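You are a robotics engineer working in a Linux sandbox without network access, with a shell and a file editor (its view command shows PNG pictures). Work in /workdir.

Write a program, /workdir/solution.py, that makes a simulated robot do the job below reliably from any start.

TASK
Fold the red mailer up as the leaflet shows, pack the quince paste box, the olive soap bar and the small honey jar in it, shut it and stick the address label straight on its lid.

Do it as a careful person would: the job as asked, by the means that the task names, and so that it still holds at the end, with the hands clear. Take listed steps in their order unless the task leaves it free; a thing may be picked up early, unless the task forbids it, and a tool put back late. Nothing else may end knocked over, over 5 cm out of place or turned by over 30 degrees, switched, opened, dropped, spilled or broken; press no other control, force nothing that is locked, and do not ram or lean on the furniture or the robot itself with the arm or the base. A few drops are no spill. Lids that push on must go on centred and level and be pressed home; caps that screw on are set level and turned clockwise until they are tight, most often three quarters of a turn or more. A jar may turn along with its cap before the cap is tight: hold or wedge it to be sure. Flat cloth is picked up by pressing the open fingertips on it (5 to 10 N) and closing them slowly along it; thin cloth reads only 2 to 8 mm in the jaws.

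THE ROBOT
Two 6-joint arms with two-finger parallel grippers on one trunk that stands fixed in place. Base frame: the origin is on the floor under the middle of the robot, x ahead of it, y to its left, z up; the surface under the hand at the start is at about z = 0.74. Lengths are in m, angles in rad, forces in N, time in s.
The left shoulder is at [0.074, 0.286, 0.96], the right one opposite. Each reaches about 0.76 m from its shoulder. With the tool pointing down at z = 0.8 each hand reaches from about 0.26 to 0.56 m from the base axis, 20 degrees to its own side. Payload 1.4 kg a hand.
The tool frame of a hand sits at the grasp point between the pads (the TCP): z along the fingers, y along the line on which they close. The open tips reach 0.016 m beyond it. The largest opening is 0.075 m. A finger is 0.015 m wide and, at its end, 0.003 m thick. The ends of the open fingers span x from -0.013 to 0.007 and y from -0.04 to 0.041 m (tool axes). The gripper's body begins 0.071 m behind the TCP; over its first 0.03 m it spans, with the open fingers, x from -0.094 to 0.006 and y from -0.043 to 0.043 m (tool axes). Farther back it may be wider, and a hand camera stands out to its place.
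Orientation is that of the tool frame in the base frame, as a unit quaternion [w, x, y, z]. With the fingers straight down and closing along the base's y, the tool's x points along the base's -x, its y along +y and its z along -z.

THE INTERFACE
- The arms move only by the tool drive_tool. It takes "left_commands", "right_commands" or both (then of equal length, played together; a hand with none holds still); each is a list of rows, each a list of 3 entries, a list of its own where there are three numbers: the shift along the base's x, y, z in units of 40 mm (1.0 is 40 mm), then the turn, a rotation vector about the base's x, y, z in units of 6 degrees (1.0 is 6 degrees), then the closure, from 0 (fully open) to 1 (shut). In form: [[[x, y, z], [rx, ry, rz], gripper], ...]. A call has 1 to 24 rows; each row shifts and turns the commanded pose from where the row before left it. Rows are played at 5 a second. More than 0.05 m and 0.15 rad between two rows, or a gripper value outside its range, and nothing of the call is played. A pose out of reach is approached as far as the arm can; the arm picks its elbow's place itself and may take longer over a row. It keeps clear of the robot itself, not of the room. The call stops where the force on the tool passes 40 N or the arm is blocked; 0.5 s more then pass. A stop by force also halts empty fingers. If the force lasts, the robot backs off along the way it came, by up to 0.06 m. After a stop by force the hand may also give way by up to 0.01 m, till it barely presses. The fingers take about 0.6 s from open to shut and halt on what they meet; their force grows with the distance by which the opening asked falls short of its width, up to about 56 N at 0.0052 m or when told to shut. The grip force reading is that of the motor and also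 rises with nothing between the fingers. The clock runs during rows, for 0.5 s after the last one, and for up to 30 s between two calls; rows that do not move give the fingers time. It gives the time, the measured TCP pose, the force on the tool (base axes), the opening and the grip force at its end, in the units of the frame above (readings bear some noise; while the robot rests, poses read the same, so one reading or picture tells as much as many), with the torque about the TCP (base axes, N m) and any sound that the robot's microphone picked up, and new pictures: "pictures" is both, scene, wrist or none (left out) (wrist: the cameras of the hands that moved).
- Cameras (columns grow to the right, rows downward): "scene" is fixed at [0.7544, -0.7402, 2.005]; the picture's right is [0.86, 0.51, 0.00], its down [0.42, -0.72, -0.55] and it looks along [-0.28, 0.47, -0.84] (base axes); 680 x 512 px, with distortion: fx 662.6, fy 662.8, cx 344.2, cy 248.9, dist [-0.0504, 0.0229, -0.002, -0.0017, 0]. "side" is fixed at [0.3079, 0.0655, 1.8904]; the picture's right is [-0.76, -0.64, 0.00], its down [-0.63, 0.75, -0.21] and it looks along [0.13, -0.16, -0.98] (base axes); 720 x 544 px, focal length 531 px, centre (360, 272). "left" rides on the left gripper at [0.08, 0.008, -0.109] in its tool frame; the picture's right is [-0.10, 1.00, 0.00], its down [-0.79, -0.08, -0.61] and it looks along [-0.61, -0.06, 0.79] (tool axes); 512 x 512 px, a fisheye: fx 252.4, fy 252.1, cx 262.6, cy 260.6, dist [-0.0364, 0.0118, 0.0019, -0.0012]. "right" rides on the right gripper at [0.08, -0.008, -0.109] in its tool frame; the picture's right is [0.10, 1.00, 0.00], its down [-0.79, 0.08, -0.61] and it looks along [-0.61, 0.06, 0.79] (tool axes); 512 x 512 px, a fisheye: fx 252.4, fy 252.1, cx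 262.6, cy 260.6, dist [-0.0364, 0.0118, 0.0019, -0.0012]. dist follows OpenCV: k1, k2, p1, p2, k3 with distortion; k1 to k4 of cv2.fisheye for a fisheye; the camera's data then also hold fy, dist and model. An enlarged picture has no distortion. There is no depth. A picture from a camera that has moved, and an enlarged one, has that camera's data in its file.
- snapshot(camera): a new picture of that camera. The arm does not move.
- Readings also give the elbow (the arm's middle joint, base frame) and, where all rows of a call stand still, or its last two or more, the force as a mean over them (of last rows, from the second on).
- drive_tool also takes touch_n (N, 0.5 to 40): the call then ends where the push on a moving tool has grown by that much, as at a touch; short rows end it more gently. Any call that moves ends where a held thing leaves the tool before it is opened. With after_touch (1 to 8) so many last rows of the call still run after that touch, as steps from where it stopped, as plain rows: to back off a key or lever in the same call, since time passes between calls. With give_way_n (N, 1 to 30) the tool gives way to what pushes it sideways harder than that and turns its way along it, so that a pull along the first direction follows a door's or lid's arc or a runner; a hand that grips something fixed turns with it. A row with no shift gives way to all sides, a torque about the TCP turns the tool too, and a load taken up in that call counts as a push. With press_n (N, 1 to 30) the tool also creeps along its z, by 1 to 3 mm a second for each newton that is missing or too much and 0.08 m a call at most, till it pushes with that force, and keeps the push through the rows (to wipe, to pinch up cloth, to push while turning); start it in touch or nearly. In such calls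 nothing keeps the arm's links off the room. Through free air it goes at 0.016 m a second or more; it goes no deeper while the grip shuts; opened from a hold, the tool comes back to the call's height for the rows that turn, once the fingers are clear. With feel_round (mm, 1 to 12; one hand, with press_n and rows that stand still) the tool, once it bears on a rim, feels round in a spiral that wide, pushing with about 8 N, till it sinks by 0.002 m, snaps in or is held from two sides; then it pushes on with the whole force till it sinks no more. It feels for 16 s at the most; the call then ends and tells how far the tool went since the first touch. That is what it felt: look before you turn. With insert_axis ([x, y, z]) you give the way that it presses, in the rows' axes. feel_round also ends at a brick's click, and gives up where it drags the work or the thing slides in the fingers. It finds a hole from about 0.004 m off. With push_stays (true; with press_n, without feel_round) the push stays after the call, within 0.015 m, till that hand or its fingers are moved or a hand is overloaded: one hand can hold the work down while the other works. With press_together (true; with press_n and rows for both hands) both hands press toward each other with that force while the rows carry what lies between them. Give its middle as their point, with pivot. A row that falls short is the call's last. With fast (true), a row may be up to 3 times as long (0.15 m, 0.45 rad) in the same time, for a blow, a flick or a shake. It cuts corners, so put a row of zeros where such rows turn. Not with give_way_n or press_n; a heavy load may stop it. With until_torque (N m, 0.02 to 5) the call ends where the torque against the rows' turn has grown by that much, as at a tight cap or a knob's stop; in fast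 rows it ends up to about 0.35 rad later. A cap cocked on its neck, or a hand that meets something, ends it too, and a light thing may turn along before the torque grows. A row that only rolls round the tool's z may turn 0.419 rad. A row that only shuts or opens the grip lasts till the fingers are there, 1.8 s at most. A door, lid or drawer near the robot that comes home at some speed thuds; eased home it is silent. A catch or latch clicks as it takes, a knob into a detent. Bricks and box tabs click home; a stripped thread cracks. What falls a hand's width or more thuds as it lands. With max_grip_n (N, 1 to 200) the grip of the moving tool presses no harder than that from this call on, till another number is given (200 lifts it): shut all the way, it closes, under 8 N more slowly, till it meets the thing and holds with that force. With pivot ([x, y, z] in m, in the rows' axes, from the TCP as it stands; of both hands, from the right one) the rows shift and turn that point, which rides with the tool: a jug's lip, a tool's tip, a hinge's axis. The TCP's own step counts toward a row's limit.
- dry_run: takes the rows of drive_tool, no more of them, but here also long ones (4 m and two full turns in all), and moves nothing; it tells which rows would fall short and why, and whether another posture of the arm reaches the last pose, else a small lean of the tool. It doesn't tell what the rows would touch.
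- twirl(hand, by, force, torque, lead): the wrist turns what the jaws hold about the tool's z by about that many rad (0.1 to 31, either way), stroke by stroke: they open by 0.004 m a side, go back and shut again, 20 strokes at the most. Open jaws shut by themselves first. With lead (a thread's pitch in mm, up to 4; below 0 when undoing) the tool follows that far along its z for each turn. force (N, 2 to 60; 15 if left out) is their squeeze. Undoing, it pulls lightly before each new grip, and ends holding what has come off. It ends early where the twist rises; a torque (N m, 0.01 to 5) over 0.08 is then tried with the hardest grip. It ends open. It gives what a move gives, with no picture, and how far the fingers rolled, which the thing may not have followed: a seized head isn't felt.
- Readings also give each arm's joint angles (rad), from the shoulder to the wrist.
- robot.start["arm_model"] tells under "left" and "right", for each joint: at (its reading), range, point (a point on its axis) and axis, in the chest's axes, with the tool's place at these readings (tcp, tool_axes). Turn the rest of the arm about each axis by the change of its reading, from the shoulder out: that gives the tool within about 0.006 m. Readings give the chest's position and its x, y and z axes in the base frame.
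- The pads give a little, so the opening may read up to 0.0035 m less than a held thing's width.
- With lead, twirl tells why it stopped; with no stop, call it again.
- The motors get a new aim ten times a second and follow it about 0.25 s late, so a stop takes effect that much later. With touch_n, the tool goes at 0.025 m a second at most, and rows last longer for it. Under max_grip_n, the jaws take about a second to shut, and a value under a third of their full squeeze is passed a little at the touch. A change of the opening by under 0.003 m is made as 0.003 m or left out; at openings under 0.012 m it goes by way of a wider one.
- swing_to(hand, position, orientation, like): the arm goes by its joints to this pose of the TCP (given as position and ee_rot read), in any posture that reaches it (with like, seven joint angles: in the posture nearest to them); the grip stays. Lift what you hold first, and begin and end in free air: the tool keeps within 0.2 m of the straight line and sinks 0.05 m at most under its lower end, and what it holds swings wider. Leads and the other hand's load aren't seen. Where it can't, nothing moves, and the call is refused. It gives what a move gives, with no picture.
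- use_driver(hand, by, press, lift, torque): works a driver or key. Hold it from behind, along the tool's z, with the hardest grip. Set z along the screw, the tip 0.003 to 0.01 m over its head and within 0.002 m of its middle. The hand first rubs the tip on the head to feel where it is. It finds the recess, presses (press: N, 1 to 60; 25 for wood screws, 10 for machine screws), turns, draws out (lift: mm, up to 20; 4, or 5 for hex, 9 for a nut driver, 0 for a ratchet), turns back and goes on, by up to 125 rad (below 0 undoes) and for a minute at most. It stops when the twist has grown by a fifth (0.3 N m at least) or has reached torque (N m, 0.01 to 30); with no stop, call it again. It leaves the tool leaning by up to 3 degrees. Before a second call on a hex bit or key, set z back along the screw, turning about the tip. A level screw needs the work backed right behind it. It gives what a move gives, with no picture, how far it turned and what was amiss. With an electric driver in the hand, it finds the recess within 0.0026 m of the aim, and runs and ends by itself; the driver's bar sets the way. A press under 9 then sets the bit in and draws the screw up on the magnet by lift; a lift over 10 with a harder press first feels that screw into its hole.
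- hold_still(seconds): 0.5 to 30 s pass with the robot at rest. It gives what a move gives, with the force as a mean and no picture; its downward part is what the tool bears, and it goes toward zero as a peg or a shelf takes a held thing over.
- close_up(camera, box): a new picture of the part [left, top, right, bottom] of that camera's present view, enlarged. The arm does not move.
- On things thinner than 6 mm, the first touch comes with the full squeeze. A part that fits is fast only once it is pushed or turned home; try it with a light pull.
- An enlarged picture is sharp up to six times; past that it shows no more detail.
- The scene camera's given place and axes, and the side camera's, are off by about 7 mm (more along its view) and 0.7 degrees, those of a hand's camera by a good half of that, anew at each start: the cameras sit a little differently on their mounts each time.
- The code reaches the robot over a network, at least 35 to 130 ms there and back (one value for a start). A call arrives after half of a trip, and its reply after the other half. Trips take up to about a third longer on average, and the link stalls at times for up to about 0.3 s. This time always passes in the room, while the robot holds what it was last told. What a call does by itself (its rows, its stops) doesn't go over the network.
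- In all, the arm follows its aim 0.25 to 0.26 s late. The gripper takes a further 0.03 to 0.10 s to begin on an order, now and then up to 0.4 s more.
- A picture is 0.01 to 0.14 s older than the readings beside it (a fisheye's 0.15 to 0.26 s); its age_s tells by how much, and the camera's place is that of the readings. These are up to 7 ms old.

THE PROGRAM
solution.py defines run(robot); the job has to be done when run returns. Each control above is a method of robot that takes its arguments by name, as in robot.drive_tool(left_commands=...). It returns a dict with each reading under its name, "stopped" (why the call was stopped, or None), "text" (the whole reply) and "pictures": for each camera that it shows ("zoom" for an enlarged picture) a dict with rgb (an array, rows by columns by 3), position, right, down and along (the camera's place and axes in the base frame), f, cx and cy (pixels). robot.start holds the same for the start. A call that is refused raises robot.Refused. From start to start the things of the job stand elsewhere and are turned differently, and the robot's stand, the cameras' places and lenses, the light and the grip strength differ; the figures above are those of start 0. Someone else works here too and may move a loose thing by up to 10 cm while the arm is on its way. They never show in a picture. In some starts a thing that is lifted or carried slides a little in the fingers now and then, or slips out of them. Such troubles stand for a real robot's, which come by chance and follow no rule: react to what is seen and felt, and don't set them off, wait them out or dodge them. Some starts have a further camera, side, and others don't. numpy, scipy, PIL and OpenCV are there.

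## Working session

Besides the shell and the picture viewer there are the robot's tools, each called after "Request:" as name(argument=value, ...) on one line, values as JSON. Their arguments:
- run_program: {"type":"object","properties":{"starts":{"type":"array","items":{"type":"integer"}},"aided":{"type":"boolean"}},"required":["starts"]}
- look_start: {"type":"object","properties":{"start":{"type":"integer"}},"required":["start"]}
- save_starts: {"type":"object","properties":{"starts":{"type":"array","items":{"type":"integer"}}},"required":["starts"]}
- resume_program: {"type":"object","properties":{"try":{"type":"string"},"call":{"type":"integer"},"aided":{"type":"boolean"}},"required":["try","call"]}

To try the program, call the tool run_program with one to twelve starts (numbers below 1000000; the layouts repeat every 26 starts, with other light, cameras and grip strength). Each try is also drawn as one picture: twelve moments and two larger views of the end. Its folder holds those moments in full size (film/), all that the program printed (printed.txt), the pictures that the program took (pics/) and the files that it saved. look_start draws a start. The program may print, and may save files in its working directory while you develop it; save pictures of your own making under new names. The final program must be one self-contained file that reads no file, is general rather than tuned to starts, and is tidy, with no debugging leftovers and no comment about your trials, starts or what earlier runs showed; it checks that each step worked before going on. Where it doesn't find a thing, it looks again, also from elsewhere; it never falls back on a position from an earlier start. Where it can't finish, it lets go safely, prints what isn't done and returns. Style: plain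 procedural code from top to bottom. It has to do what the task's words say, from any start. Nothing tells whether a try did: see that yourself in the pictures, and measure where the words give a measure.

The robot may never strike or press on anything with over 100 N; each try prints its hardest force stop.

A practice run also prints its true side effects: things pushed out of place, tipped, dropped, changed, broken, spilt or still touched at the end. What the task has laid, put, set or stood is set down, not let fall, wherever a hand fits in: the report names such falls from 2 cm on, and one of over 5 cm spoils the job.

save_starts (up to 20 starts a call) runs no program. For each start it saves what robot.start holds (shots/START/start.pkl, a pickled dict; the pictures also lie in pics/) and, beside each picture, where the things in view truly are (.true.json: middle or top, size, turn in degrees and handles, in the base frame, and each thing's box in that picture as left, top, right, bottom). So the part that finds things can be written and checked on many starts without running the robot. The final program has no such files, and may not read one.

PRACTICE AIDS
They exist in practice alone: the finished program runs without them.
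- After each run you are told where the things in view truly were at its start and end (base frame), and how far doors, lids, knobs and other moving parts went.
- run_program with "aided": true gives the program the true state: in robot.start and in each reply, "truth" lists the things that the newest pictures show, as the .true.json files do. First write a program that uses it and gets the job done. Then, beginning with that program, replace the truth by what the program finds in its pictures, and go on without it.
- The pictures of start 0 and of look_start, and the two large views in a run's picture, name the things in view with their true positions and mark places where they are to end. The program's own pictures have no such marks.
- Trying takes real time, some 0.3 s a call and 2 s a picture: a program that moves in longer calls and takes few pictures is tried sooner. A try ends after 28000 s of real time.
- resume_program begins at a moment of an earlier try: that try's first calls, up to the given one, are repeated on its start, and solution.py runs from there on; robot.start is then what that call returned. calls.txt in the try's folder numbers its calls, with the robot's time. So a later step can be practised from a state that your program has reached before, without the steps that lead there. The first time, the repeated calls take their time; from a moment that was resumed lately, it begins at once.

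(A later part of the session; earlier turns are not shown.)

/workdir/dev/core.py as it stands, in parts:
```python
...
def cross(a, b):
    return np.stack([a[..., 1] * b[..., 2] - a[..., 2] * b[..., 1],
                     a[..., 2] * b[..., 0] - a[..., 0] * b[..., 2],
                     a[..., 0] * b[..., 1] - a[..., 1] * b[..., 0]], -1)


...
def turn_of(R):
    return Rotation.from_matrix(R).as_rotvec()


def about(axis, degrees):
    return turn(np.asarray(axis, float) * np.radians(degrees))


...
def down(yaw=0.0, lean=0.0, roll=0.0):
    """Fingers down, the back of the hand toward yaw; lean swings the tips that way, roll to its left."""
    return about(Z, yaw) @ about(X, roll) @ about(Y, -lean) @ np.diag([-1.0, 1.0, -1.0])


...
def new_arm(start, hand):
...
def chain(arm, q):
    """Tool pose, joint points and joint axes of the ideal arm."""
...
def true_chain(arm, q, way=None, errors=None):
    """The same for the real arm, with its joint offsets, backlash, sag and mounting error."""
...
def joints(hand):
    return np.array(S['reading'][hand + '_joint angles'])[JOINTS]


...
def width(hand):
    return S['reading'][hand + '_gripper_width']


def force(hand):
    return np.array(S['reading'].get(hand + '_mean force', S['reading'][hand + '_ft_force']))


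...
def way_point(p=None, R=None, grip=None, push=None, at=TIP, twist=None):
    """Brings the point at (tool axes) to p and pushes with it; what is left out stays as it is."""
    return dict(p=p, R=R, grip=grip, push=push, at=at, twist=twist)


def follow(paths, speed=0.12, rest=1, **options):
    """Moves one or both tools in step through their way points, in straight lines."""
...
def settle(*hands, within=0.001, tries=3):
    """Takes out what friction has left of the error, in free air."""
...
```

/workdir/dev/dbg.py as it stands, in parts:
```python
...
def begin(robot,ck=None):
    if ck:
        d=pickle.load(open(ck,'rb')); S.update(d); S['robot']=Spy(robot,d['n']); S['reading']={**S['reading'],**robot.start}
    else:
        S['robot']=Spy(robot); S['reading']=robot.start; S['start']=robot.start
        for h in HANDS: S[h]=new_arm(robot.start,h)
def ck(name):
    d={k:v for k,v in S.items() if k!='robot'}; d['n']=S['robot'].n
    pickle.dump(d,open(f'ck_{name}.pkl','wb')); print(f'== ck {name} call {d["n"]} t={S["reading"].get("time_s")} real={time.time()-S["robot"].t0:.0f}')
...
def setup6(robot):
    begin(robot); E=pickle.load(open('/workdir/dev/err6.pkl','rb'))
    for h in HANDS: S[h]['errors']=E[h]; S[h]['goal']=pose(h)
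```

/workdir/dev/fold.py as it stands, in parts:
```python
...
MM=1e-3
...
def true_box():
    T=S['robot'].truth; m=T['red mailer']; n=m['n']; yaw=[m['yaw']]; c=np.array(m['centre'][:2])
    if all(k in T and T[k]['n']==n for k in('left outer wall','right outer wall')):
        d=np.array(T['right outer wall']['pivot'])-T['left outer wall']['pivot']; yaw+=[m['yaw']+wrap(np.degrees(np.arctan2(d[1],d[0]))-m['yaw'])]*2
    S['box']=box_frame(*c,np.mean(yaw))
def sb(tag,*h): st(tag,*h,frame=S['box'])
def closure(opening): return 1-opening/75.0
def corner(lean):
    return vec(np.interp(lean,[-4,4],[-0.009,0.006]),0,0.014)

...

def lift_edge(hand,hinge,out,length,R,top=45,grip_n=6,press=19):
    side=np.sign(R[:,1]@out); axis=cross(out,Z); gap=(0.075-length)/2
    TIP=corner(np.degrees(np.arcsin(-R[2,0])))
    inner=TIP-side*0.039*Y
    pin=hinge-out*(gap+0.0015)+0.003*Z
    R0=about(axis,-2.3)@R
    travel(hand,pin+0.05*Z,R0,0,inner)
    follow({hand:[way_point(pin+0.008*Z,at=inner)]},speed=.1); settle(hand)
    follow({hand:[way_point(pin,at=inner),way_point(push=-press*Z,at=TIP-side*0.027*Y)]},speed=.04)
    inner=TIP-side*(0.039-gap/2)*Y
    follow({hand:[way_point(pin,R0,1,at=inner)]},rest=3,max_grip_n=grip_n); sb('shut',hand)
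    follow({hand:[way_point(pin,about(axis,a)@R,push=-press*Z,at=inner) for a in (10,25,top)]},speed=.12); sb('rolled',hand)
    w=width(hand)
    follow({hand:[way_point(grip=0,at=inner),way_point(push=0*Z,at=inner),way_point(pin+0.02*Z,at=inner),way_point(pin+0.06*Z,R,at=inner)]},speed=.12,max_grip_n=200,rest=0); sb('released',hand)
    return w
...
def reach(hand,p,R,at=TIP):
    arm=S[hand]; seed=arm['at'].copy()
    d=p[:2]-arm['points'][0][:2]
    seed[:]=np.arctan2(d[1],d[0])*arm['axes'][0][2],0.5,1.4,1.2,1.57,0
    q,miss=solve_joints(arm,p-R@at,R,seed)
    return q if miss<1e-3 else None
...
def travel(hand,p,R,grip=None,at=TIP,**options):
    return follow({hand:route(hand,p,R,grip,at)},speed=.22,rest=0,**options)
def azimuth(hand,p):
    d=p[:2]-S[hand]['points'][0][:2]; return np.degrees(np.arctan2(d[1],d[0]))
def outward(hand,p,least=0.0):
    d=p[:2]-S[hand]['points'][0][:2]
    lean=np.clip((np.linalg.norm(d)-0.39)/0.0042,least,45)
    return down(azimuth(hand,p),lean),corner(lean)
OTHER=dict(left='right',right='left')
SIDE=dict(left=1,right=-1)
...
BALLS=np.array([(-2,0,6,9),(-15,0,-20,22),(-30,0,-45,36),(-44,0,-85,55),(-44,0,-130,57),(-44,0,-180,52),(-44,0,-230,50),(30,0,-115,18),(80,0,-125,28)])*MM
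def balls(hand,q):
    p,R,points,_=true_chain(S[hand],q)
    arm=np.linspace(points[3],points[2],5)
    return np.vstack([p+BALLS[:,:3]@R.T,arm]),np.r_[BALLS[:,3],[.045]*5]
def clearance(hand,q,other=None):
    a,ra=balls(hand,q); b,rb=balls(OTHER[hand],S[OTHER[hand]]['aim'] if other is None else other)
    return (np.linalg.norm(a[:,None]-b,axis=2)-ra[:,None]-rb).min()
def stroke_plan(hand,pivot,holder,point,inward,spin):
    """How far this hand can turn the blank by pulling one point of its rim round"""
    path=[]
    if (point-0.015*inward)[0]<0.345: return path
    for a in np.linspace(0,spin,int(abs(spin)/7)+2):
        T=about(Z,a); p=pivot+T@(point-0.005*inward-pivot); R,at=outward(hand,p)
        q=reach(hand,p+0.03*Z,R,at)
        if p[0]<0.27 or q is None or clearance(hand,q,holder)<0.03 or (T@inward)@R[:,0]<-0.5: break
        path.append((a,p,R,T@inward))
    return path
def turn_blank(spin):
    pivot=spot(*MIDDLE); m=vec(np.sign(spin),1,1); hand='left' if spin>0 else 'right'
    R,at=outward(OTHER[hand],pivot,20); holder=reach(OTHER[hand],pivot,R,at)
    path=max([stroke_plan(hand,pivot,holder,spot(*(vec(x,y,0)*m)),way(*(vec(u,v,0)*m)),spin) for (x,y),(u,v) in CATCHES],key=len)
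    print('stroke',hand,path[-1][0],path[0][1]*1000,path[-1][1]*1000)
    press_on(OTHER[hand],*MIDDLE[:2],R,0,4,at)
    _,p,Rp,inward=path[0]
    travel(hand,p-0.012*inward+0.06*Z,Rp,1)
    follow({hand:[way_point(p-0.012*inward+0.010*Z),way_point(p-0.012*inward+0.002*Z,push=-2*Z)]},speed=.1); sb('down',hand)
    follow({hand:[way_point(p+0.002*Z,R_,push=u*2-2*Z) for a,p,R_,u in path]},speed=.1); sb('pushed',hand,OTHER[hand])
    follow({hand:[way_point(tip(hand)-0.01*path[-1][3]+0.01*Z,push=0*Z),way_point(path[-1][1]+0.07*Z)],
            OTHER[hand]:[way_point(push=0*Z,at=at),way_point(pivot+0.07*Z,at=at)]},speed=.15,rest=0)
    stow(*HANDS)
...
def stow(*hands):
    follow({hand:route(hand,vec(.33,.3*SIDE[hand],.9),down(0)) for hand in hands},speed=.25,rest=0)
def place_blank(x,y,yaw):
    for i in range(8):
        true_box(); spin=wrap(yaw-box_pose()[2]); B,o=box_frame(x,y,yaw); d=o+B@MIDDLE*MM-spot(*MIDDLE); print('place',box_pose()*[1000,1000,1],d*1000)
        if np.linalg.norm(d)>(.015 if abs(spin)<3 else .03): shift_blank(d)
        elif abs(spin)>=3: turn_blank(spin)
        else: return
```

```bash
cd /workdir; grep -l "dry_run" runs/*/calls.txt; python3 - <<'E'
import pickle,glob
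for f in sorted(glob.glob('/workdir/runs/*/log.pkl')):
    L=pickle.load(open(f,'rb'))
    d=[x for x in L if x.get('call')=='dry_run']
    if d:
        print(f,len(d)); 
        for x in d[:2]+d[-1:]: print({k:str(v)[:700] for k,v in x['r'].items()})
        break
E
```

```text
runs/005_start6/calls.txt
runs/012_start6/calls.txt
runs/018_start6/calls.txt
/workdir/runs/005_start6/log.pkl 1
{'stopped': 'None', 'text': 'every row is in reach', 'every row is in reach': '', 'truth': "[{'name': 'red mailer', 'centre': [0.38, -0.051, 0.741], 'size': [0.196, 0.123, 0.003], 'yaw': -84.0, 'tilt': 0, 'foot_top_z': [0.74, 0.743]}, {'name': 'quince paste box', 'centre': [0.555, 0.309, 0.749], 'size': [0.07, 0.045, 0.018], 'yaw': 170.0, 'tilt': 0, 'foot_top_z': [0.74, 0.758]}, {'name': 'red mailer inside', 'top': [0.384, -0.051, 0.743], 'size': [0.152, 0.096], 'yaw': -84.0}, {'name': 'olive soap bar', 'centre': [0.338, 0.341, 0.749], 'size': [0.065, 0.042, 0.018], 'yaw': 68.0, 'tilt': 0, 'foot_top_z': [0.74, 0.758]}, {'name': 'small honey jar', 'centre': [0.404, -0.472, 0.759], 'size': [0.044, 0.044, 0.038], 'yaw': -104.0, 'tilt': 0, 'foot_top_z': [0.74, 0.778]}, {'name': 'addres"}
{'stopped': 'None', 'text': 'every row is in reach', 'every row is in reach': '', 'truth': "[{'name': 'red mailer', 'centre': [0.38, -0.051, 0.741], 'size': [0.196, 0.123, 0.003], 'yaw': -84.0, 'tilt': 0, 'foot_top_z': [0.74, 0.743]}, {'name': 'quince paste box', 'centre': [0.555, 0.309, 0.749], 'size': [0.07, 0.045, 0.018], 'yaw': 170.0, 'tilt': 0, 'foot_top_z': [0.74, 0.758]}, {'name': 'red mailer inside', 'top': [0.384, -0.051, 0.743], 'size': [0.152, 0.096], 'yaw': -84.0}, {'name': 'olive soap bar', 'centre': [0.338, 0.341, 0.749], 'size': [0.065, 0.042, 0.018], 'yaw': 68.0, 'tilt': 0, 'foot_top_z':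 [0.74, 0.758]}, {'name': 'small honey jar', 'centre': [0.404, -0.472, 0.759], 'size': [0.044, 0.044, 0.038], 'yaw': -104.0, 'tilt': 0, 'foot_top_z': [0.74, 0.778]}, {'name': 'addres"}
```

```bash
cd /workdir; cp solution.py dev/exp_walls.py; cat > solution.py <<'E'
import sys
sys.path.insert(0,'/workdir/dev')
from fold import *
@main
def run(robot):
    begin(robot); stow(*HANDS); rng=np.random.default_rng(1); D=[]
    def rand(h,p): return down(azimuth(h,p)+rng.choice([0,0,rng.uniform(-100,100),SIDE[h]*25]),rng.uniform(-20,40)*rng.choice([0,1,1]),-SIDE[h]*rng.uniform(-10,45)*rng.choice([0,1]))
    while len(D)<260:
        h=rng.choice(HANDS); o=OTHER[h]; p=vec(rng.uniform(.3,.5),rng.uniform(-.1,.1),.75); R=rand(o,p); qo=reach(o,p,R)
        if qo is None: continue
        a=np.radians(rng.uniform(25,130))*SIDE[h]; d=vec(np.cos(a),np.sin(a),0); e=p+vec(rng.uniform(-.05,.12),0,rng.choice([0,0,rng.uniform(0,.12)])); Rh=rand(h,e+.15*d)
        Q=[reach(h,e+d*s,Rh) for s in np.linspace(.3,0,21)]
        ok=[i for i,q in enumerate(Q) if q is not None]
        if len(ok)<12 or ok[-1]-ok[0]+1!=len(ok): continue
        Q=[Q[i] for i in ok]
        if clearance(h,Q[0],qo)<.06 or clearance(h,Q[-1],qo)>0.0: continue
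        def rows(hh,qs):
            out=[]; p0,R0=chain(S[hh],S[hh]['sent'])[:2]
            for q in qs:
                p1,R1=chain(S[hh],q)[:2]; out.append([((p1-p0)/.04).tolist(),(np.degrees(turn_of(R1@R0.T))/6).tolist(),1.0]); p0,R0=p1,R1
            return out
        try: r=S['robot']._r.dry_run(**{h+'_commands':rows(h,Q),o+'_commands':rows(o,[qo]*len(Q))})
        except robot.Refused as x: print(x); continue
        D.append((h,Q,qo,r['text']))
    pickle.dump(D,open('guard.pkl','wb'))
    for x in D[:3]: print(x[3][:400])
E
```

```text
(no output)
```

Request:
run_program(starts=[6])

```text
start 6: the program ran to its end; ended at 134 s after 261 calls; force stops 0; side effects: none; picture: runs/025_start6/film.png
truly, at the start (base frame, m): red mailer middle [0.38, -0.051, 0.741], turned -84.0 degrees; quince paste box middle [0.555, 0.309, 0.749], turned 170.0 degrees; red mailer inside top [0.384, -0.051, 0.743], turned -84.0 degrees; olive soap bar middle [0.338, 0.341, 0.749], turned 68.0 degrees; small honey jar middle [0.404, -0.472, 0.759], turned -104.0 degrees; address label middle [0.532, -0.446, 0.815], turned -114.0 degrees; red mailer left front ear middle [0.276, 0.062, 0.741], turned to -0.0 degrees (shut 90.0, open 0.0); red mailer right inner wall middle [0.4, -0.249, 0.741], turned to 0.0 degrees (shut 90.0, open 0.0); red mailer right wall top middle [0.397, -0.215, 0.741], turned to 0.0 degrees (shut 90.0, open 0.0); red mailer right outer wall middle [0.393, -0.18, 0.741], turned to 0.0 degrees (shut 90.0, open 0.0); red mailer right front ear middle [0.301, -0.182, 0.741], turned to -0.0 degrees (shut 90.0, open 0.0); red mailer left outer wall middle [0.367, 0.078, 0.741], turned to 0.0 degrees (shut 90.0, open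 0.0); red mailer left wall top middle [0.363, 0.113, 0.741], turned to 0.0 degrees (shut 90.0, open 0.0); red mailer left inner wall middle [0.36, 0.147, 0.741], turned to 0.0 degrees (shut 90.0, open 0.0); red mailer front wall middle [0.288, -0.06, 0.741], turned to 0.0 degrees (shut 90.0, open 0.0); red mailer right back ear middle [0.484, -0.163, 0.741], turned to 0.0 degrees (shut 90.0, open 0.0)
truly, at the end (base frame, m): red mailer middle [0.38, -0.051, 0.741], turned -84.0 degrees; quince paste box middle [0.555, 0.309, 0.749], turned 170.0 degrees; red mailer inside top [0.384, -0.051, 0.743], turned -84.0 degrees; olive soap bar middle [0.338, 0.341, 0.749], turned 68.0 degrees; small honey jar middle [0.404, -0.472, 0.759], turned -104.0 degrees; address label middle [0.532, -0.446, 0.815], turned -114.0 degrees; red mailer right inner wall middle [0.4, -0.249, 0.741], turned to 0.0 degrees (shut 90.0, open 0.0); red mailer right wall top middle [0.397, -0.215, 0.741], turned to 0.0 degrees (shut 90.0, open 0.0); red mailer right front ear middle [0.301, -0.182, 0.741], turned to -0.0 degrees (shut 90.0, open 0.0); red mailer right outer wall middle [0.393, -0.18, 0.741], turned to 0.0 degrees (shut 90.0, open 0.0); red mailer left inner wall middle [0.36, 0.147, 0.741], turned to 0.0 degrees (shut 90.0, open 0.0); red mailer left wall top middle [0.363, 0.113, 0.741], turned to 0.0 degrees (shut 90.0, open 0.0); red mailer right back ear middle [0.484, -0.163, 0.741], turned to 0.0 degrees (shut 90.0, open 0.0); red mailer left outer wall middle [0.367, 0.078, 0.741], turned to 0.0 degrees (shut 90.0, open 0.0); red mailer front wall middle [0.288, -0.06, 0.741], turned to 0.0 degrees (shut 90.0, open 0.0); red mailer left front ear middle [0.276, 0.062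, 0.741], turned to -0.0 degrees (shut 90.0, open 0.0)
truly, parts that move: red mailer left front ear turns from 90 (shut) to 0 (open) degrees: -0 at the start, -0 to -0 on the way, -0 at the end; red mailer right inner wall turns from 90 (shut) to 0 (open) degrees: 0 at the start, 0 to 0 on the way, 0 at the end; red mailer right wall top turns from 90 (shut) to 0 (open) degrees: 0 at the start, 0 to 0 on the way, 0 at the end; red mailer right outer wall turns from 90 (shut) to 0 (open) degrees: 0 at the start, 0 to 0 on the way, 0 at the end; red mailer right front ear turns from 90 (shut) to 0 (open) degrees: -0 at the start, -0 to -0 on the way, -0 at the end; red mailer left outer wall turns from 90 (shut) to 0 (open) degrees: 0 at the start, 0 to 0 on the way, 0 at the end; red mailer left wall top turns from 90 (shut) to 0 (open) degrees: 0 at the start, 0 to 0 on the way, 0 at the end; red mailer left inner wall turns from 90 (shut) to 0 (open) degrees: 0 at the start, 0 to 0 on the way, 0 at the end
every row is in reach
left hand would fall short: row 15, 16, 17, 18, 19, 20, 21 (row 15: the arm would meet the other arm; short by 0.015 m and 0.0 rad; another posture of the arm reaches the last pose)
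every row is in reach
```

```bash
cd /workdir; cat > dev/t8.py <<'E'
import sys,re; sys.path.insert(0,'dev')
from fold import *
D=pickle.load(open('runs/025_start6/guard.pkl','rb')); st6=pickle.load(open('shots/6/start.pkl','rb'))
for h in HANDS: S[h]=new_arm(st6,h)
B=[];free=[];other=0
for h,Q,qo,t in D:
    m=re.search(r'\(row (\d+): ([^;]*);',t)
    if not m: free.append((h,Q[-1],qo)); continue
    if 'other arm' not in m[2] or int(m[1])<3: other+=1; continue
    i=int(m[1])-1; B.append((h,(Q[i]+Q[i-1])/2,qo))
print(len(B),len(free),other)
c=np.array([clearance(h,q,qo) for h,q,qo in B])*1000; print(np.percentile(c,[0,10,50,90,100]))
def fr(h,q):
    p,R,pts,ax=chain(S[h],q); return p,R,pts,ax
p,R,pts,ax=fr('left',S['left']['aim']); print((pts-p)@R*1000, ax@R)
FB=[(fr(h,q),fr(OTHER[h],qo)) for h,q,qo in B]; FF=[(fr(h,q),fr(OTHER[h],qo)) for h,q,qo in free]
def stack(F): return [[np.array([f[k][j] for f in F]) for j in range(4)] for k in range(2)]
FB,FF=stack(FB),stack(FF)
def bl(f,v):
    p,R,pts,ax=f; v=v*MM; t=np.linspace(0,1,6)[:,None]
    a=v[0:2];b=v[2:4]; loc=(a+(b-a)*t); loc=np.c_[loc[:,0],0*t,loc[:,1]]
    P=[p[:,None]+np.einsum('nij,kj->nki',R,loc)]; r=[v[4]+(v[5]-v[4])*t[:,0]]
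    loc=np.c_[v[6]+(v[2]-v[6])*t,0*t,v[7]+(v[3]-v[7])*t]; P.append(p[:,None]+np.einsum('nij,kj->nki',R,loc)); r.append(v[8]+(v[5]-v[8])*t[:,0])
    P.append(pts[:,3][:,None]+(pts[:,4]-pts[:,3])[:,None]*t[None]); r.append(v[9]+0*t[:,0])
    t=np.linspace(0,1,9)[:,None]; P.append(pts[:,3][:,None]+(pts[:,2]-pts[:,3])[:,None]*t[None]); r.append(v[10]+0*t[:,0])
    P.append(p[:,None]+np.einsum('nij,kj->nki',R,np.array([[v[11],0,v[12]]]))); r.append([v[13]])
    return np.concatenate(P,1),np.concatenate(r)
def cl(F,v):
    a,ra=bl(F[0],v); b,rb=bl(F[1],v); return (np.linalg.norm(a[:,:,None]-b[:,None],axis=3)-ra[:,None]-rb).min((1,2))*1000
v0=vec(-2,6,-44,-85,15,65,-44,-200,60,55,55,80,-125,20)
r=least_squares(lambda v:np.r_[cl(FB,v),np.minimum(cl(FF,v),0),(v-v0)*.1],v0,loss='soft_l1',f_scale=5)
print(r.x, np.percentile(cl(FB,r.x),[0,5,25,50,75,95,100]),np.percentile(cl(FF,r.x),[0,5,25]))
E
python3 dev/t8.py
```

```text
193 35 32
[-68.7 -35.3  -0.6  30.7  72.8]
[[ 209.2  241.9   32.2]
 [ 194.7  227.5   -8.5]
 [ 139.7  171.6 -260.6]
 [ -43.4   -0.7 -240.3]
 [ -72.8  -27.1 -166.4]
 [ -44.     0.  -131. ]] [[-0.   0.   1. ]
 [-0.7  0.7 -0. ]
 [-0.7  0.7 -0. ]
 [-0.7  0.7 -0. ]
 [-0.7 -0.7 -0. ]
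 [ 0.  -0.  -1. ]]
[  63.2   93.2  -49.7 -118.   -19.3   46.9  -46.2 -172.5   47.8   47.1   55.3   89.2  -85.2   -0.8] [-20.2 -10.7  -4.9   0.4   6.2  38.   64.6] [-29.4 -18.4  -3.3]
```

```bash
cd /workdir; cat >> dev/t8.py <<'E'
def frames(f):
    p,R,pts,ax=f; u=lambda v:v/np.linalg.norm(v,axis=1)[:,None]
    out=[(p,R)]
    z=ax[:,5]; x=ax[:,4]; out.append((pts[:,5],np.stack([x,np.cross(z,x),z],2)))
    x=ax[:,3]; y=ax[:,4]; out.append((pts[:,3],np.stack([x,y,np.cross(x,y)],2)))
    z=u(pts[:,2]-pts[:,3]); out.append((pts[:,3],np.stack([x,np.cross(z,x),z],2)))
    return out
FR=frames(FB[0]); print('j5 in l4',np.einsum('ni,nij->nj',FB[0][2][:,4]-FR[2][0],FR[2][1])[0]*1000,'j6 in l4',np.einsum('ni,nij->nj',FB[0][2][:,5]-FR[2][0],FR[2][1])[0]*1000,'j5 in l5',np.einsum('ni,nij->nj',FB[0][2][:,4]-FR[1][0],FR[1][1])[0]*1000, np.linalg.norm(FB[0][2][0,2]-FB[0][2][0,3]))
L4=np.einsum('ni,nij->nj',FB[0][2][:,4]-FR[2][0],FR[2][1])[0]*1000
CAP=[(0,(-2,0,6),(-30,0,-50),15),(0,(-44,-20,-85),(-44,20,-85),50),(0,(-44,0,-90),(-44,0,-170),45),(0,(30,0,-115),(80,0,-125),20),(2,(0,0,0),L4,45),(3,(0,0,0),(0,0,250),45)]
v0=np.array([np.r_[c[1],c[2],c[3]] for c in CAP],float).ravel()
def bl(f,v):
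    v=v.reshape(-1,7)*MM; F=frames(f); t=np.linspace(0,1,6)[:,None]; P=[];r=[]
    for c,w in zip(CAP,v):
        o,R=F[c[0]]; P.append(o[:,None]+np.einsum('nij,kj->nki',R,w[:3]+t*(w[3:6]-w[:3]))); r.append(w[6]+0*t[:,0])
    return np.concatenate(P,1),np.concatenate(r)
r=least_squares(lambda v:np.r_[cl(FB,v),np.minimum(cl(FF,v),0),(v-v0)*.15],v0,loss='soft_l1',f_scale=5)
print(r.x.reshape(-1,7), np.percentile(cl(FB,r.x),[0,5,25,50,75,95,100]),np.percentile(cl(FF,r.x),[0,5,25]))
E
python3 dev/t8.py | tail -9
```

```text
 [ 0.  -0.  -1. ]]
[  63.2   93.2  -49.7 -118.   -19.3   46.9  -46.2 -172.5   47.8   47.1   55.3   89.2  -85.2   -0.8] [-20.2 -10.7  -4.9   0.4   6.2  38.   64.6] [-29.4 -18.4  -3.3]
j5 in l4 [ 0.1 39.4 74. ] j6 in l4 [  9.6  -0.1 108. ] j5 in l5 [39.5  0.  35.4] 0.2522708068722975
[[  56.3  -44.3   -1.1   -8.3    2.   -55.8    4.4]
 [ -50.7  -26.7 -141.3  -46.6   -1.1 -155.6   43. ]
 [ -36.8   23.7  -86.8  -97.8    0.9 -197.5   29.1]
 [   9.9   -1.8 -118.4  102.1   10.8 -120.6  -12. ]
 [ -33.4   -4.6  -34.6   -8.9   53.7   52.4   47. ]
 [  22.4   -5.4   10.1   -7.7    0.4  237.8   28.8]] [-31.3 -14.8  -6.    0.9   6.6  24.7  45.8] [-13.3  -8.8  -0.8]
```

```bash
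cd /workdir; cat runs/024_start6/calls.txt | tail -7 | cut -c1-200; python3 - <<'E'
import sys; sys.path.insert(0,'dev')
from fold import *
st6=pickle.load(open('shots/6/start.pkl','rb'))
for h in HANDS: S[h]=new_arm(st6,h)
L=pickle.load(open('runs/024_start6/log.pkl','rb'))
for x in L[-4:]:
    print(x['n'],x['call'])
    for h in HANDS:
        q=np.array(x['r'][h+'_joint angles'])[JOINTS]; p,R,pts,ax=chain(S[h],q); print(h,np.degrees(q),p*1000,pts[2:].ravel()*1000)
E
```

```text
12 25.6 s drive_tool
13 28.1 s drive_tool
14 30.6 s drive_tool
15 32.4 s drive_tool
16 35.7 s drive_tool
17 37.1 s drive_tool
18 37.9 s swing_to
15 drive_tool
left [  0.6   8.7 110.3  58.5  92.2  -2.2] [330.  305.3 912.9] [ 120.1  299.3 1221.1  363.5  296.9 1154.7  406.1  296.6 1082.5  368.2  298.3 1045.5]
right [39.8 45.4 93.4 25.1 89.2 -3. ] [397.3 -18.8 757.7] [ 219.8 -166.8 1145.5  378.5  -34.5 1000.8  423.4    2.9  940.6  401.5  -14.7  895.8]
16 drive_tool
left [26.2 53.5 74.8  3.6 92.  -0.3] [610.9  35.9 818.7] [ 268.5  197.4 1117.1  474.4   96.2 1012.1  547.4   60.4  992.   547.8   61.6  939. ]
right [39.8 45.3 93.5 25.1 89.2 -3. ] [396.9 -19.2 757.7] [ 219.6 -167.  1145.7  378.2  -34.7 1000.8  423.1    2.7  940.6  401.1  -15.   895.8]
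17 drive_tool
left [26.4 59.4 75.9 -2.6 92.  -0.4] [607.9  34.8 766.9] [ 281.5  189.9 1094.4  474.    94.3  962.3  546.7   58.3  941.1  546.4   59.8  888.1]
right [39.8 45.3 93.5 25.  89.2 -3. ] [397.3 -18.8 757.7] [ 219.6 -167.  1145.7  378.2  -34.7 1000.8  423.2    2.8  940.7  401.3  -14.9  895.8]
18 swing_to
left [26.3 59.2 75.9 -2.5 92.1 -0.4] [609.1  35.8 769.1] [ 281.3  190.6 1095.3  474.4   95.2  964.1  547.2   59.3  943.1  547.1   60.8  890.1]
right [39.8 45.3 93.5 25.  89.2 -3. ] [397.3 -18.8 757.7] [ 219.6 -167.  1145.7  378.2  -34.7 1000.8  423.2    2.8  940.7  401.3  -14.9  895.8]
```

```bash
cd /workdir; cat >> dev/t8.py <<'E'
def bl(f,v):
    p,R,pts,ax=f; v=v*MM
    P=[pts[:,3],pts[:,4],pts[:,5],p+R@vec(-.044,0,-.09),p+R@vec(-.025,0,-.04),pts[:,2]]+[pts[:,3]+t*(pts[:,2]-pts[:,3]) for t in(.2,.4,.6,.8)]
    return np.stack(P,1),np.r_[v[:6],[v[6]]*4]
v0=vec(50,50,55,45,25,45,40)
r=least_squares(lambda v:np.r_[cl(FB,v),np.minimum(cl(FF,v),0),(v-v0)*.15],v0,loss='soft_l1',f_scale=5)
print(r.x, np.percentile(cl(FB,r.x),[0,5,25,50,75,95,100]),np.percentile(cl(FF,r.x),[0,5,25]))
E
python3 dev/t8.py | tail -1
```

```text
[62.1 47.1 53.  36.9 21.4 45.  29.9] [-17.4 -13.5  -5.3  -0.1   7.8  46.7  77. ] [-18.3 -11.9  -1.9]
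```

```bash
cd /workdir; python3 - <<'E'
s=open('dev/fold.py').read()
a=s.index('BALLS='); b=s.index('def clearance')
s=s[:a]+'''def balls(hand,q):
    p,R,points,_=true_chain(S[hand],q)
    on_tool=np.array([(-44,0,-90),(-25,0,-40),(-2,0,6),(80,0,-125)])*MM
    return np.vstack([p+on_tool@R.T,points[3:],np.linspace(points[3],points[2],6)[1:]]),vec(37,21,5,25,62,47,53,32,32,32,32,45)*MM
'''+s[b:]
s=s.replace("clearance(hand,q,holder)<0.03","clearance(hand,q,holder)<0.025").replace("q=reach(hand,p+0.03*Z,R,at)","q=reach(hand,p+0.01*Z,R,at)")
s=s.replace("R,at=outward(OTHER[hand],pivot,20); holder","R,at=outward(OTHER[hand],pivot,30); holder")
open('dev/fold.py','w').write(s)
E
cp dev/exp_walls.py solution.py
```

```text
(no output)
```

Request:
run_program(starts=[6], aided=true)

```text
start 6: the program ran to its end; ended at 147 s after 67 calls; force stops 0; side effects: none; picture: runs/026_start6/film.png
truly, at the start (base frame, m): red mailer middle [0.38, -0.051, 0.741], turned -84.0 degrees; quince paste box middle [0.555, 0.309, 0.749], turned 170.0 degrees; red mailer inside top [0.384, -0.051, 0.743], turned -84.0 degrees; olive soap bar middle [0.338, 0.341, 0.749], turned 68.0 degrees; small honey jar middle [0.404, -0.472, 0.759], turned -104.0 degrees; address label middle [0.532, -0.446, 0.815], turned -114.0 degrees; red mailer left front ear middle [0.276, 0.062, 0.741], turned to -0.0 degrees (shut 90.0, open 0.0); red mailer right inner wall middle [0.4, -0.249, 0.741], turned to 0.0 degrees (shut 90.0, open 0.0); red mailer right wall top middle [0.397, -0.215, 0.741], turned to 0.0 degrees (shut 90.0, open 0.0); red mailer right outer wall middle [0.393, -0.18, 0.741], turned to 0.0 degrees (shut 90.0, open 0.0); red mailer right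 front ear middle [0.301, -0.182, 0.741], turned to -0.0 degrees (shut 90.0, open 0.0); red mailer left outer wall middle [0.367, 0.078, 0.741], turned to 0.0 degrees (shut 90.0, open 0.0); red mailer left wall top middle [0.363, 0.113, 0.741], turned to 0.0 degrees (shut 90.0, open 0.0); red mailer left inner wall middle [0.36, 0.147, 0.741], turned to 0.0 degrees (shut 90.0, open 0.0); red mailer front wall middle [0.288, -0.06, 0.741], turned to 0.0 degrees (shut 90.0, open 0.0); red mailer right back ear middle [0.484, -0.163, 0.741], turned to 0.0 degrees (shut 90.0, open 0.0)
truly, at the end (base frame, m): red mailer middle [0.403, -0.048, 0.741], turned -2.0 degrees; quince paste box middle [0.555, 0.309, 0.749], turned 170.0 degrees; red mailer inside top [0.403, -0.044, 0.743], turned -2.0 degrees; olive soap bar middle [0.338, 0.341, 0.749], turned 68.0 degrees; small honey jar middle [0.404, -0.472, 0.759], turned -104.0 degrees; address label middle [0.532, -0.446, 0.815], turned -114.0 degrees; red mailer lid middle [0.411, 0.136, 0.742], turned to 0.0 degrees (shut 90.0, open 0.0); red mailer back wall middle [0.407, 0.045, 0.741], turned to -0.0 degrees (shut 90.0, open 0.0); red mailer front wall middle [0.399, -0.141, 0.747], turned to 10.3 degrees (shut 90.0, open 0.0); red mailer tuck flap middle [0.414, 0.224, 0.742], turned to -0.0 degrees (shut 90.0, open 0.0); red mailer left lid wing middle [0.3, 0.141, 0.742], turned to 0.0 degrees (shut 90.0, open 0.0); red mailer right lid wing middle [0.521, 0.132, 0.742], turned to 0.1 degrees (shut 90.0, open 0.0); red mailer left back ear middle [0.284, 0.048, 0.742], turned to 1.0 degrees (shut 90.0, open 0.0); red mailer right back ear middle [0.529, 0.038, 0.742], turned to 0.1 degrees (shut 90.0, open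 0.0); red mailer left front ear middle [0.277, -0.134, 0.747], turned to 0.0 degrees (shut 90.0, open 0.0); red mailer right front ear middle [0.521, -0.145, 0.747], turned to 0.0 degrees (shut 90.0, open 0.0)
truly, parts that move: red mailer left front ear turns from 90 (shut) to 0 (open) degrees: -0 at the start, -0 to -0 on the way, 0 at the end; red mailer right inner wall turns from 90 (shut) to 0 (open) degrees: 0 at the start, 0 to 0 on the way, 0 at the end; red mailer right wall top turns from 90 (shut) to 0 (open) degrees: 0 at the start, 0 to 0 on the way, -0 at the end; red mailer right outer wall turns from 90 (shut) to 0 (open) degrees: 0 at the start, 0 to 0.1 on the way, 0 at the end; red mailer right front ear turns from 90 (shut) to 0 (open) degrees: -0 at the start, -0 to -0 on the way, 0 at the end; red mailer left outer wall turns from 90 (shut) to 0 (open) degrees: 0 at the start, 0 to 0.2 on the way, 0.1 at the end; red mailer left wall top turns from 90 (shut) to 0 (open) degrees: 0 at the start, 0 to 0 on the way, -0 at the end; red mailer left inner wall turns from 90 (shut) to 0 (open) degrees: 0 at the start, 0 to 0 on the way, -0 at the end
1 13. ] w0.0 lb=1 box[356, -44, 741] y-42 t0 
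[25] pushed: l [-68.1 269.1 4.9] e[ 8. -0.7 2.8] r[-0.5 -1.8 -0.8] F[-1.2 -1.6 0.8] w0.0 r [-6. 62.2 6.8] e[-6.2 0.2 -0.2] r[0.3 1.4 1.5] F[-0.1 -1.5 7.3] w0.0 lb=1 box[377, -47, 741] y-4 t0 
place [378. -47.  -3.] [19.1 -2.9  0. ]
stroke left 3.0 [518. 101. 740.] [513.  108.1 740. ]
[31] down: l [134.9 149. 5.8] e[-6.7 0.7 4. ] r[ 0.2 1.6 -0.6] F[-1.2 0.6 10.6] w0.0 lb=1 box[378, -47, 741] y-3 t0 
[32] pushed: l [132.6 151.4 5.7] e[ 5.7 -10.1 3.4] r[-1.5 -1.4 -1. ] F[ 6.9 -4.9 -0.2] w0.0 r [-0.4 57.3 5.8] e[-5. -2.7 -1. ] r[-0.8 0.6 0.4] F[-2. -2.4 11.1] w0.0 lb=1 box[378, -47, 742] y-3 t0 
place [379. -46.  -2.] [19.1 -4.   0. ]
[37] shifted: l [35. 42.9 7.5] e[ 2.1 -2.6 2.3] r[-0.5 -0. -0. ] F[-9.2 5.7 5.2] w0.0 lb=1 box[402, -53, 742] y-2 t0 
place [402. -53.  -2.] [-3.9  3.   0. ]
== ck a call 39 t=87.0 real=108
[46] shut: r [-31.2 -95.1 2.6] e[-8.1 -4.8 -1.7] r[-1.1 2.5 0.4] F[-2.4 -3.9 24.4] w66.2 lb=1 box[402, -54, 742] y-2 t0 
[47] rolled: r [-29.8 -74.8 18.4] e[-6.9 4.7 -9.6] r[ 0.9 2.1 -0.1] F[-2.4 -4.4 19. ] w47.7 F=10 lb=1 box[402, -52, 742] y-2 t0 
[48] released: r [-25.2 -92.4 65.5] e[-2.6 -2.1 -0.5] r[-1.3 0.3 0. ] F[ 5.3 5.3 -1.2] w74.6 F=10 lb=1 box[402, -52, 742] y-2 t0 
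[56] shut: l [ 0.2 274.1 1.8] e[-0.3 6.6 0.1] r[ 0.9 -0.1 -0.6] F[-2.7 2.9 22.9] w72.3 F=10 lb=1 box[402, -51, 742] y-2 t0 
[57] rolled: l [ 2.1 245.1 10.9] e[ 1.5 -11.8 -15.9] r[-2.7 -1.3 0.6] F[-4. 1.4 17.2] w21.8 F=10 lb=1 box[403, -49, 742] y-2 t0 
[58] released: l [ -0.2 269.3 60. ] e[-0.7 1.9 -3. ] r[0.5 0.3 0.1] F[ 8.7 -2.8 -1.8] w74.6 F=10 lb=1 box[403, -49, 742] y-2 t0 
== ck b call 58 t=122.1 real=143
[60] hold: r [ -5.2 -37.1 0.9] e[-5.1 -1.8 -3.8] r[-1.2 1. -0.2] F[-0.2 -1. 21.2] w0.0 F=10 box[403, -49, 741] y-2 t0 
[61] under: l [ 2.4 301.5 4.4] e[ 2.1 19.6 0.8] r[ 2.1 -0.4 1. ] F[ 3.7 11.4 0.2] w0.0 F=10 box[403, -49, 741] y-2 t0 
[62] 45: l [ -2.7 181.9 117.8] e[-2.5 -2.9 -0.8] r[-0.4 0.6 -0.4] F[ 7.7 2. -2.4] w0.0 F=10 box[403, -49, 741] y-2 t0 
[63] 85: l [ 0.6 65.8 108.4] e[ 0.7 -8.5 7.3] r[-1.9 -1. -1.5] F[-7. 2.5 1.6] w0.0 F=10 lb=1 box[403, -49, 741] y-2 t0 
[64] 135: l [-1.3 -9.6 65.9] e[ -1.4 -10.2 -2.6] r[-1.5 -0.7 -0.8] F[-9.7 7.6 0.9] w0.0 r [ -5.9 -36.6 0.6] e[-5.8 -1.4 -4.2] r[-0.9 1.1 -0.2] F[-0.2 -1.2 19.9] w0.0 F=10 lb=1 box[403, -49, 741] y-2 t0 
[66] rel: l [ 2.2 157.4 74.9] e[ 2. 1.1 -0.2] r[ 0.3 -0.2 0.4] F[-7.9 -2.3 2.9] w0.0 F=10 box[403, -48, 741] y-2 t0 
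== ck c call 67 t=147.2 real=176
```

```bash
cd /workdir; python3 - <<'E'
s=open('dev/fold.py').read()
a=s.index('def lift_edge'); b=s.index('def arc')
s=s[:a]+'''def lift_edge(hand,hinge,out,length,R,top=38,grip_n=9,press=20):
    side=np.sign(R[:,1]@out); axis=cross(out,Z); opening=min(length+0.010,0.075); gap=(opening-length)/2
    end=corner(np.degrees(np.arcsin(-R[2,0])))
    inner=end-side*(opening/2+0.0015)*Y
    pin=hinge-out*(gap+0.0015)+0.003*Z
    R0=about(axis,-2.3)@R
    travel(hand,pin+0.05*Z,R0,closure(opening/MM),inner)
    follow({hand:[way_point(pin+0.008*Z,at=inner)]},speed=.1); settle(hand); sb('over',hand)
    follow({hand:[way_point(pin,at=inner),way_point(push=-press*Z,at=inner+side*0.008*Y)]},speed=.04); sb('pressed',hand)
    inner=inner+side*gap/2*Y
    follow({hand:[way_point(pin,R0,1,at=inner)]},rest=3,max_grip_n=grip_n); sb('shut',hand)
    follow({hand:[way_point(pin,about(axis,a)@R,push=-press*Z,at=inner) for a in (10,25,top)]},speed=.12); sb('rolled',hand)
    w=width(hand)
    follow({hand:[way_point(grip=0,at=inner),way_point(push=0*Z,at=inner),way_point(pin+0.02*Z,at=inner),way_point(pin+0.06*Z,R,at=inner)]},speed=.12,max_grip_n=200,rest=0); sb('released',hand)
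    return w
'''+s[b:]
s=s.replace("(.015 if abs(spin)<3 else .03)","(.015 if abs(spin)<5 else .03)").replace("abs(spin)>=3","abs(spin)>=5")
open('dev/fold.py','w').write(s)
s=open('solution.py').read()
s=s.replace("""    setup6(robot); true_box()
    stow(*HANDS); place_blank(.40,-.05,0)
    ck('a')
""","""    begin(robot,'/workdir/runs/026_start6/ck_a.pkl'); true_box()
""").replace(",top=40","")
open('solution.py','w').write(s)
E
```

```text
(no output)
```

Request:
resume_program(try="026_start6", call=39, aided=true)

```text
start 6: the program ran to its end; ended at 129 s after 21 calls; force stops 1, the hardest at 40 N; side effects: fp box is still touched; picture: runs/027_start6/film.png
truly, at the start (base frame, m): red mailer middle [0.38, -0.051, 0.741], turned -84.0 degrees; quince paste box middle [0.555, 0.309, 0.749], turned 170.0 degrees; red mailer inside top [0.384, -0.051, 0.743], turned -84.0 degrees; olive soap bar middle [0.338, 0.341, 0.749], turned 68.0 degrees; small honey jar middle [0.404, -0.472, 0.759], turned -104.0 degrees; address label middle [0.532, -0.446, 0.815], turned -114.0 degrees; red mailer left front ear middle [0.276, 0.062, 0.741], turned to -0.0 degrees (shut 90.0, open 0.0); red mailer right inner wall middle [0.4, -0.249, 0.741], turned to 0.0 degrees (shut 90.0, open 0.0); red mailer right wall top middle [0.397, -0.215, 0.741], turned to 0.0 degrees (shut 90.0, open 0.0); red mailer right outer wall middle [0.393, -0.18, 0.741], turned to 0.0 degrees (shut 90.0, open 0.0); red mailer right front ear middle [0.301, -0.182, 0.741], turned to -0.0 degrees (shut 90.0, open 0.0); red mailer left outer wall middle [0.367, 0.078, 0.741], turned to 0.0 degrees (shut 90.0, open 0.0); red mailer left wall top middle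 [0.363, 0.113, 0.741], turned to 0.0 degrees (shut 90.0, open 0.0); red mailer left inner wall middle [0.36, 0.147, 0.741], turned to 0.0 degrees (shut 90.0, open 0.0); red mailer front wall middle [0.288, -0.06, 0.741], turned to 0.0 degrees (shut 90.0, open 0.0); red mailer right back ear middle [0.484, -0.163, 0.741], turned to 0.0 degrees (shut 90.0, open 0.0)
truly, at the end (base frame, m): red mailer middle [0.402, -0.055, 0.741], turned -2.0 degrees; quince paste box middle [0.555, 0.309, 0.749], turned 170.0 degrees; red mailer inside top [0.403, -0.051, 0.743], turned -2.0 degrees; olive soap bar middle [0.338, 0.341, 0.749], turned 68.0 degrees; small honey jar middle [0.404, -0.472, 0.759], turned -104.0 degrees; address label middle [0.532, -0.446, 0.815], turned -114.0 degrees; red mailer tuck flap middle [0.413, 0.216, 0.751], turned to 17.6 degrees (shut 90.0, open 0.0); red mailer front wall middle [0.399, -0.146, 0.75], turned to 15.9 degrees (shut 90.0, open 0.0); red mailer left front ear middle [0.277, -0.14, 0.75], turned to 0.0 degrees (shut 90.0, open 0.0); red mailer lid middle [0.41, 0.13, 0.742], turned to 0.3 degrees (shut 90.0, open 0.0); red mailer left outer wall middle [0.273, -0.05, 0.742], turned to 0.0 degrees (shut 90.0, open 0.0); red mailer back wall middle [0.406, 0.038, 0.741], turned to -0.0 degrees (shut 90.0, open 0.0); red mailer right front ear middle [0.521, -0.15, 0.75], turned to 0.0 degrees (shut 90.0, open 0.0); red mailer right outer wall middle [0.532, -0.06, 0.742], turned to 0.0 degrees (shut 90.0, open 0.0); red mailer left wall top middle [0.238, -0.048, 0.742], turned to -0.0 degrees (shut 90.0, open 0.0); red mailer left lid wing middle [0.299, 0.135, 0.742], turned to 0.1 degrees (shut 90.0, open 0.0)
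truly, parts that move: red mailer left front ear turns from 90 (shut) to 0 (open) degrees: -0 at the start, -0 to -0 on the way, 0 at the end; red mailer right inner wall turns from 90 (shut) to 0 (open) degrees: 0 at the start, 0 to 0 on the way, 0 at the end; red mailer right wall top turns from 90 (shut) to 0 (open) degrees: 0 at the start, 0 to 0 on the way, -0 at the end; red mailer right outer wall turns from 90 (shut) to 0 (open) degrees: 0 at the start, 0 to 0 on the way, 0 at the end; red mailer right front ear turns from 90 (shut) to 0 (open) degrees: -0 at the start, -0 to -0 on the way, 0 at the end; red mailer left outer wall turns from 90 (shut) to 0 (open) degrees: 0 at the start, 0 to 0 on the way, 0 at the end; red mailer left wall top turns from 90 (shut) to 0 (open) degrees: 0 at the start, 0 to 0 on the way, -0 at the end; red mailer left inner wall turns from 90 (shut) to 0 (open) degrees: 0 at the start, 0 to 0 on the way, 0 at the end
[43] over: r [-22.5 -92.4 12.8] e[0.1 0.6 0.3] r[ 0.1 -0.1 0. ] F[ 5.8 2.2 -4.4] w73.0 lb=1 box[402, -53, 742] y-2 t0 
[44] pressed: r [-32.8 -99.5 -0.5] e[-9.9 -6.1 -4.7] r[-1.6 1.7 0.4] F[-0.9 -2.1 26.3] w72.6 lb=1 box[402, -53, 742] y-2 t0 
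[45] shut: r [-30.3 -95.4 1. ] e[-7.3 -4.5 -3.4] r[-1.5 1.9 0.7] F[-3. -4.6 24.6] w64.6 lb=1 box[402, -53, 742] y-2 t0 
[46] rolled: r [-27.5 -79.5 22.5] e[-4.6 1.6 -4.4] r[ 0.6 1.4 -0.4] F[-1.8 -4.5 22. ] w62.4 F=42 lb=1 box[402, -53, 741] y-2 t0 
[47] released: r [-25.3 -93.2 64.3] e[-2.6 -2.3 -1.7] r[-1.5 0.4 -0.2] F[ 5.4 5.8 -0.9] w74.9 F=16 lb=1 box[402, -53, 742] y-2 t0 
[53] over: l [ -0.2 272.7 8.8] e[-0.6 0.6 -0.9] r[0.2 0.2 0. ] F[ 8.1 -1.8 -3.4] w65.9 F=16 lb=1 box[402, -53, 742] y-2 t0 
[54] pressed: l [ -2. 274.1 1.3] e[-2.4 1.8 -0.3] r[0.6 0.4 0.1] F[-0.3 -1.5 24.6] w66.2 F=16 lb=1 box[402, -53, 742] y-2 t0 
[55] shut: l [ -1.4 270.9 1.9] e[-1.8 1.2 0.2] r[0.2 0.4 0.3] F[-2.8 1.7 24.1] w58.9 F=16 lb=1 box[402, -52, 742] y-2 t0 
[56] rolled: l [ -0.1 261.7 19.7] e[-0.5 -1.1 -2.8] r[-0.6 0.4 0.5] F[-3.7 4.8 21.5] w52.5 F=16 lb=1 tk=40 box[402, -53, 742] y-2 t0 
[57] released: l [ -1.4 273.9 60. ] e[-1.7 3.8 -3. ] r[1.5 0.6 0.6] F[ 9.5 -1.5 -2.2] w74.6 F=16 lb=1 tk=14 box[402, -54, 742] y-2 t0 
== ck b call 57 t=120.8 real=37
[59] hold: r [ -5.5 -36.4 0.7] e[-5.3 -1.2 -4. ] r[-1.4 1. -0.1] F[-2.3 -0.8 21.1] w0.0 F=16 tk=14 box[402, -54, 741] y-2 t0 
  !! call 60 stopped stopped in row 15 (left hand): the force on the tool passed its limit at 40 N (the readings are from after the stop); the commanded pose is now the measured one
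  File "solution.py", line 14, in run
    follow({'left':[way_point(spot(0,320,60),held(0,0,-45),1),P(255,0,45),P(220,0,45)]},speed=.12); sb('under','left')
    ~~~~~~^^^^^^^^^^^^^^^^^^^^^^^^^^^^^^^^^^^^^^^^^^^^^^^^^^^^^^^^^^^^^^^^^^^^^^^^^^^^^^^^^^^^^^^^
  File "/workdir/dev/core.py", line 256, in follow
    return send(orders, grips, **options)
 Balked('the arm was held up')
```

```bash
cd /workdir; python3 - <<'E'
import sys; sys.path.insert(0,'dev')
from fold import *
d=pickle.load(open('runs/027_start6/ck_b.pkl','rb')); S.update(d)
L=pickle.load(open('runs/027_start6/log.pkl','rb'))
for x in L[-3:]:
    S['reading']=x['r']; B,o=S['box']; print(x['n'],B.T@(tip('left')-o)*1000,force('left'),x['r']['left_torque'],np.degrees(joints('left')),x['r']['left_gripper_width'])
print(x['r']['text'][:600])
E
ls runs/027_start6/film
```

```text
58 [ -0.5 270.7  59.6] [ 7.  -2.6 -1. ] [0.12, 0.06, 0.08] [13.1 35.3 97.2 44.8 90.8  8.2] 0.0746
59 [ -0.2 270.6  60.2] [ 7.  -3.3 -1.8] [0.1, 0.07, 0.07] [13.1 35.2 97.2 44.8 90.8  8.2] 0.0746
60 [ -3.3 298.7   7.8] [ 0.1 -1.3  0.1] [-0.1, 0.05, 0.05] [ -9.9  52.6  95.7  42.1  47.5 -19.1] 0.0
time_s: 128.6
left_position: [0.4041, 0.2565, 0.7483]
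left_ee_rot: [0.009, 0.042, 0.928, -0.371]
left_ft_force: [0.1, -1.3, 0.1]
left_torque: [-0.1, 0.05, 0.05]
left_gripper_width: 0.0
left_grasp_force: 0.0
left_joint angles: [-0.173, 0.918, 0.0, 1.67, 0.735, 0.829, -0.333]
left_elbow: [0.2861, 0.3387, 1.12]
right_position: [0.394, -0.097, 0.7522]
right_ee_rot: [-0.023, 0.017, 0.927, 0.375]
right_ft_force: [-0.6, -1.2, 0.6]
right_torque: [-0.07, -0.17, -0.02]
right_gripper_width: 0.0
right_grasp_force: 40.4
right_joint angles: [0.223, 0.846, 0.0, 1.834, 0.291, 0.817, 0.326]
right_elbow: [0.271
00_0s.png
01_12s.png
02_24s.png
03_34s.png
04_48s.png
05_60s.png
06_71s.png
07_83s.png
08_94s.png
09_108s.png
10_121s.png
11_129s.png
```

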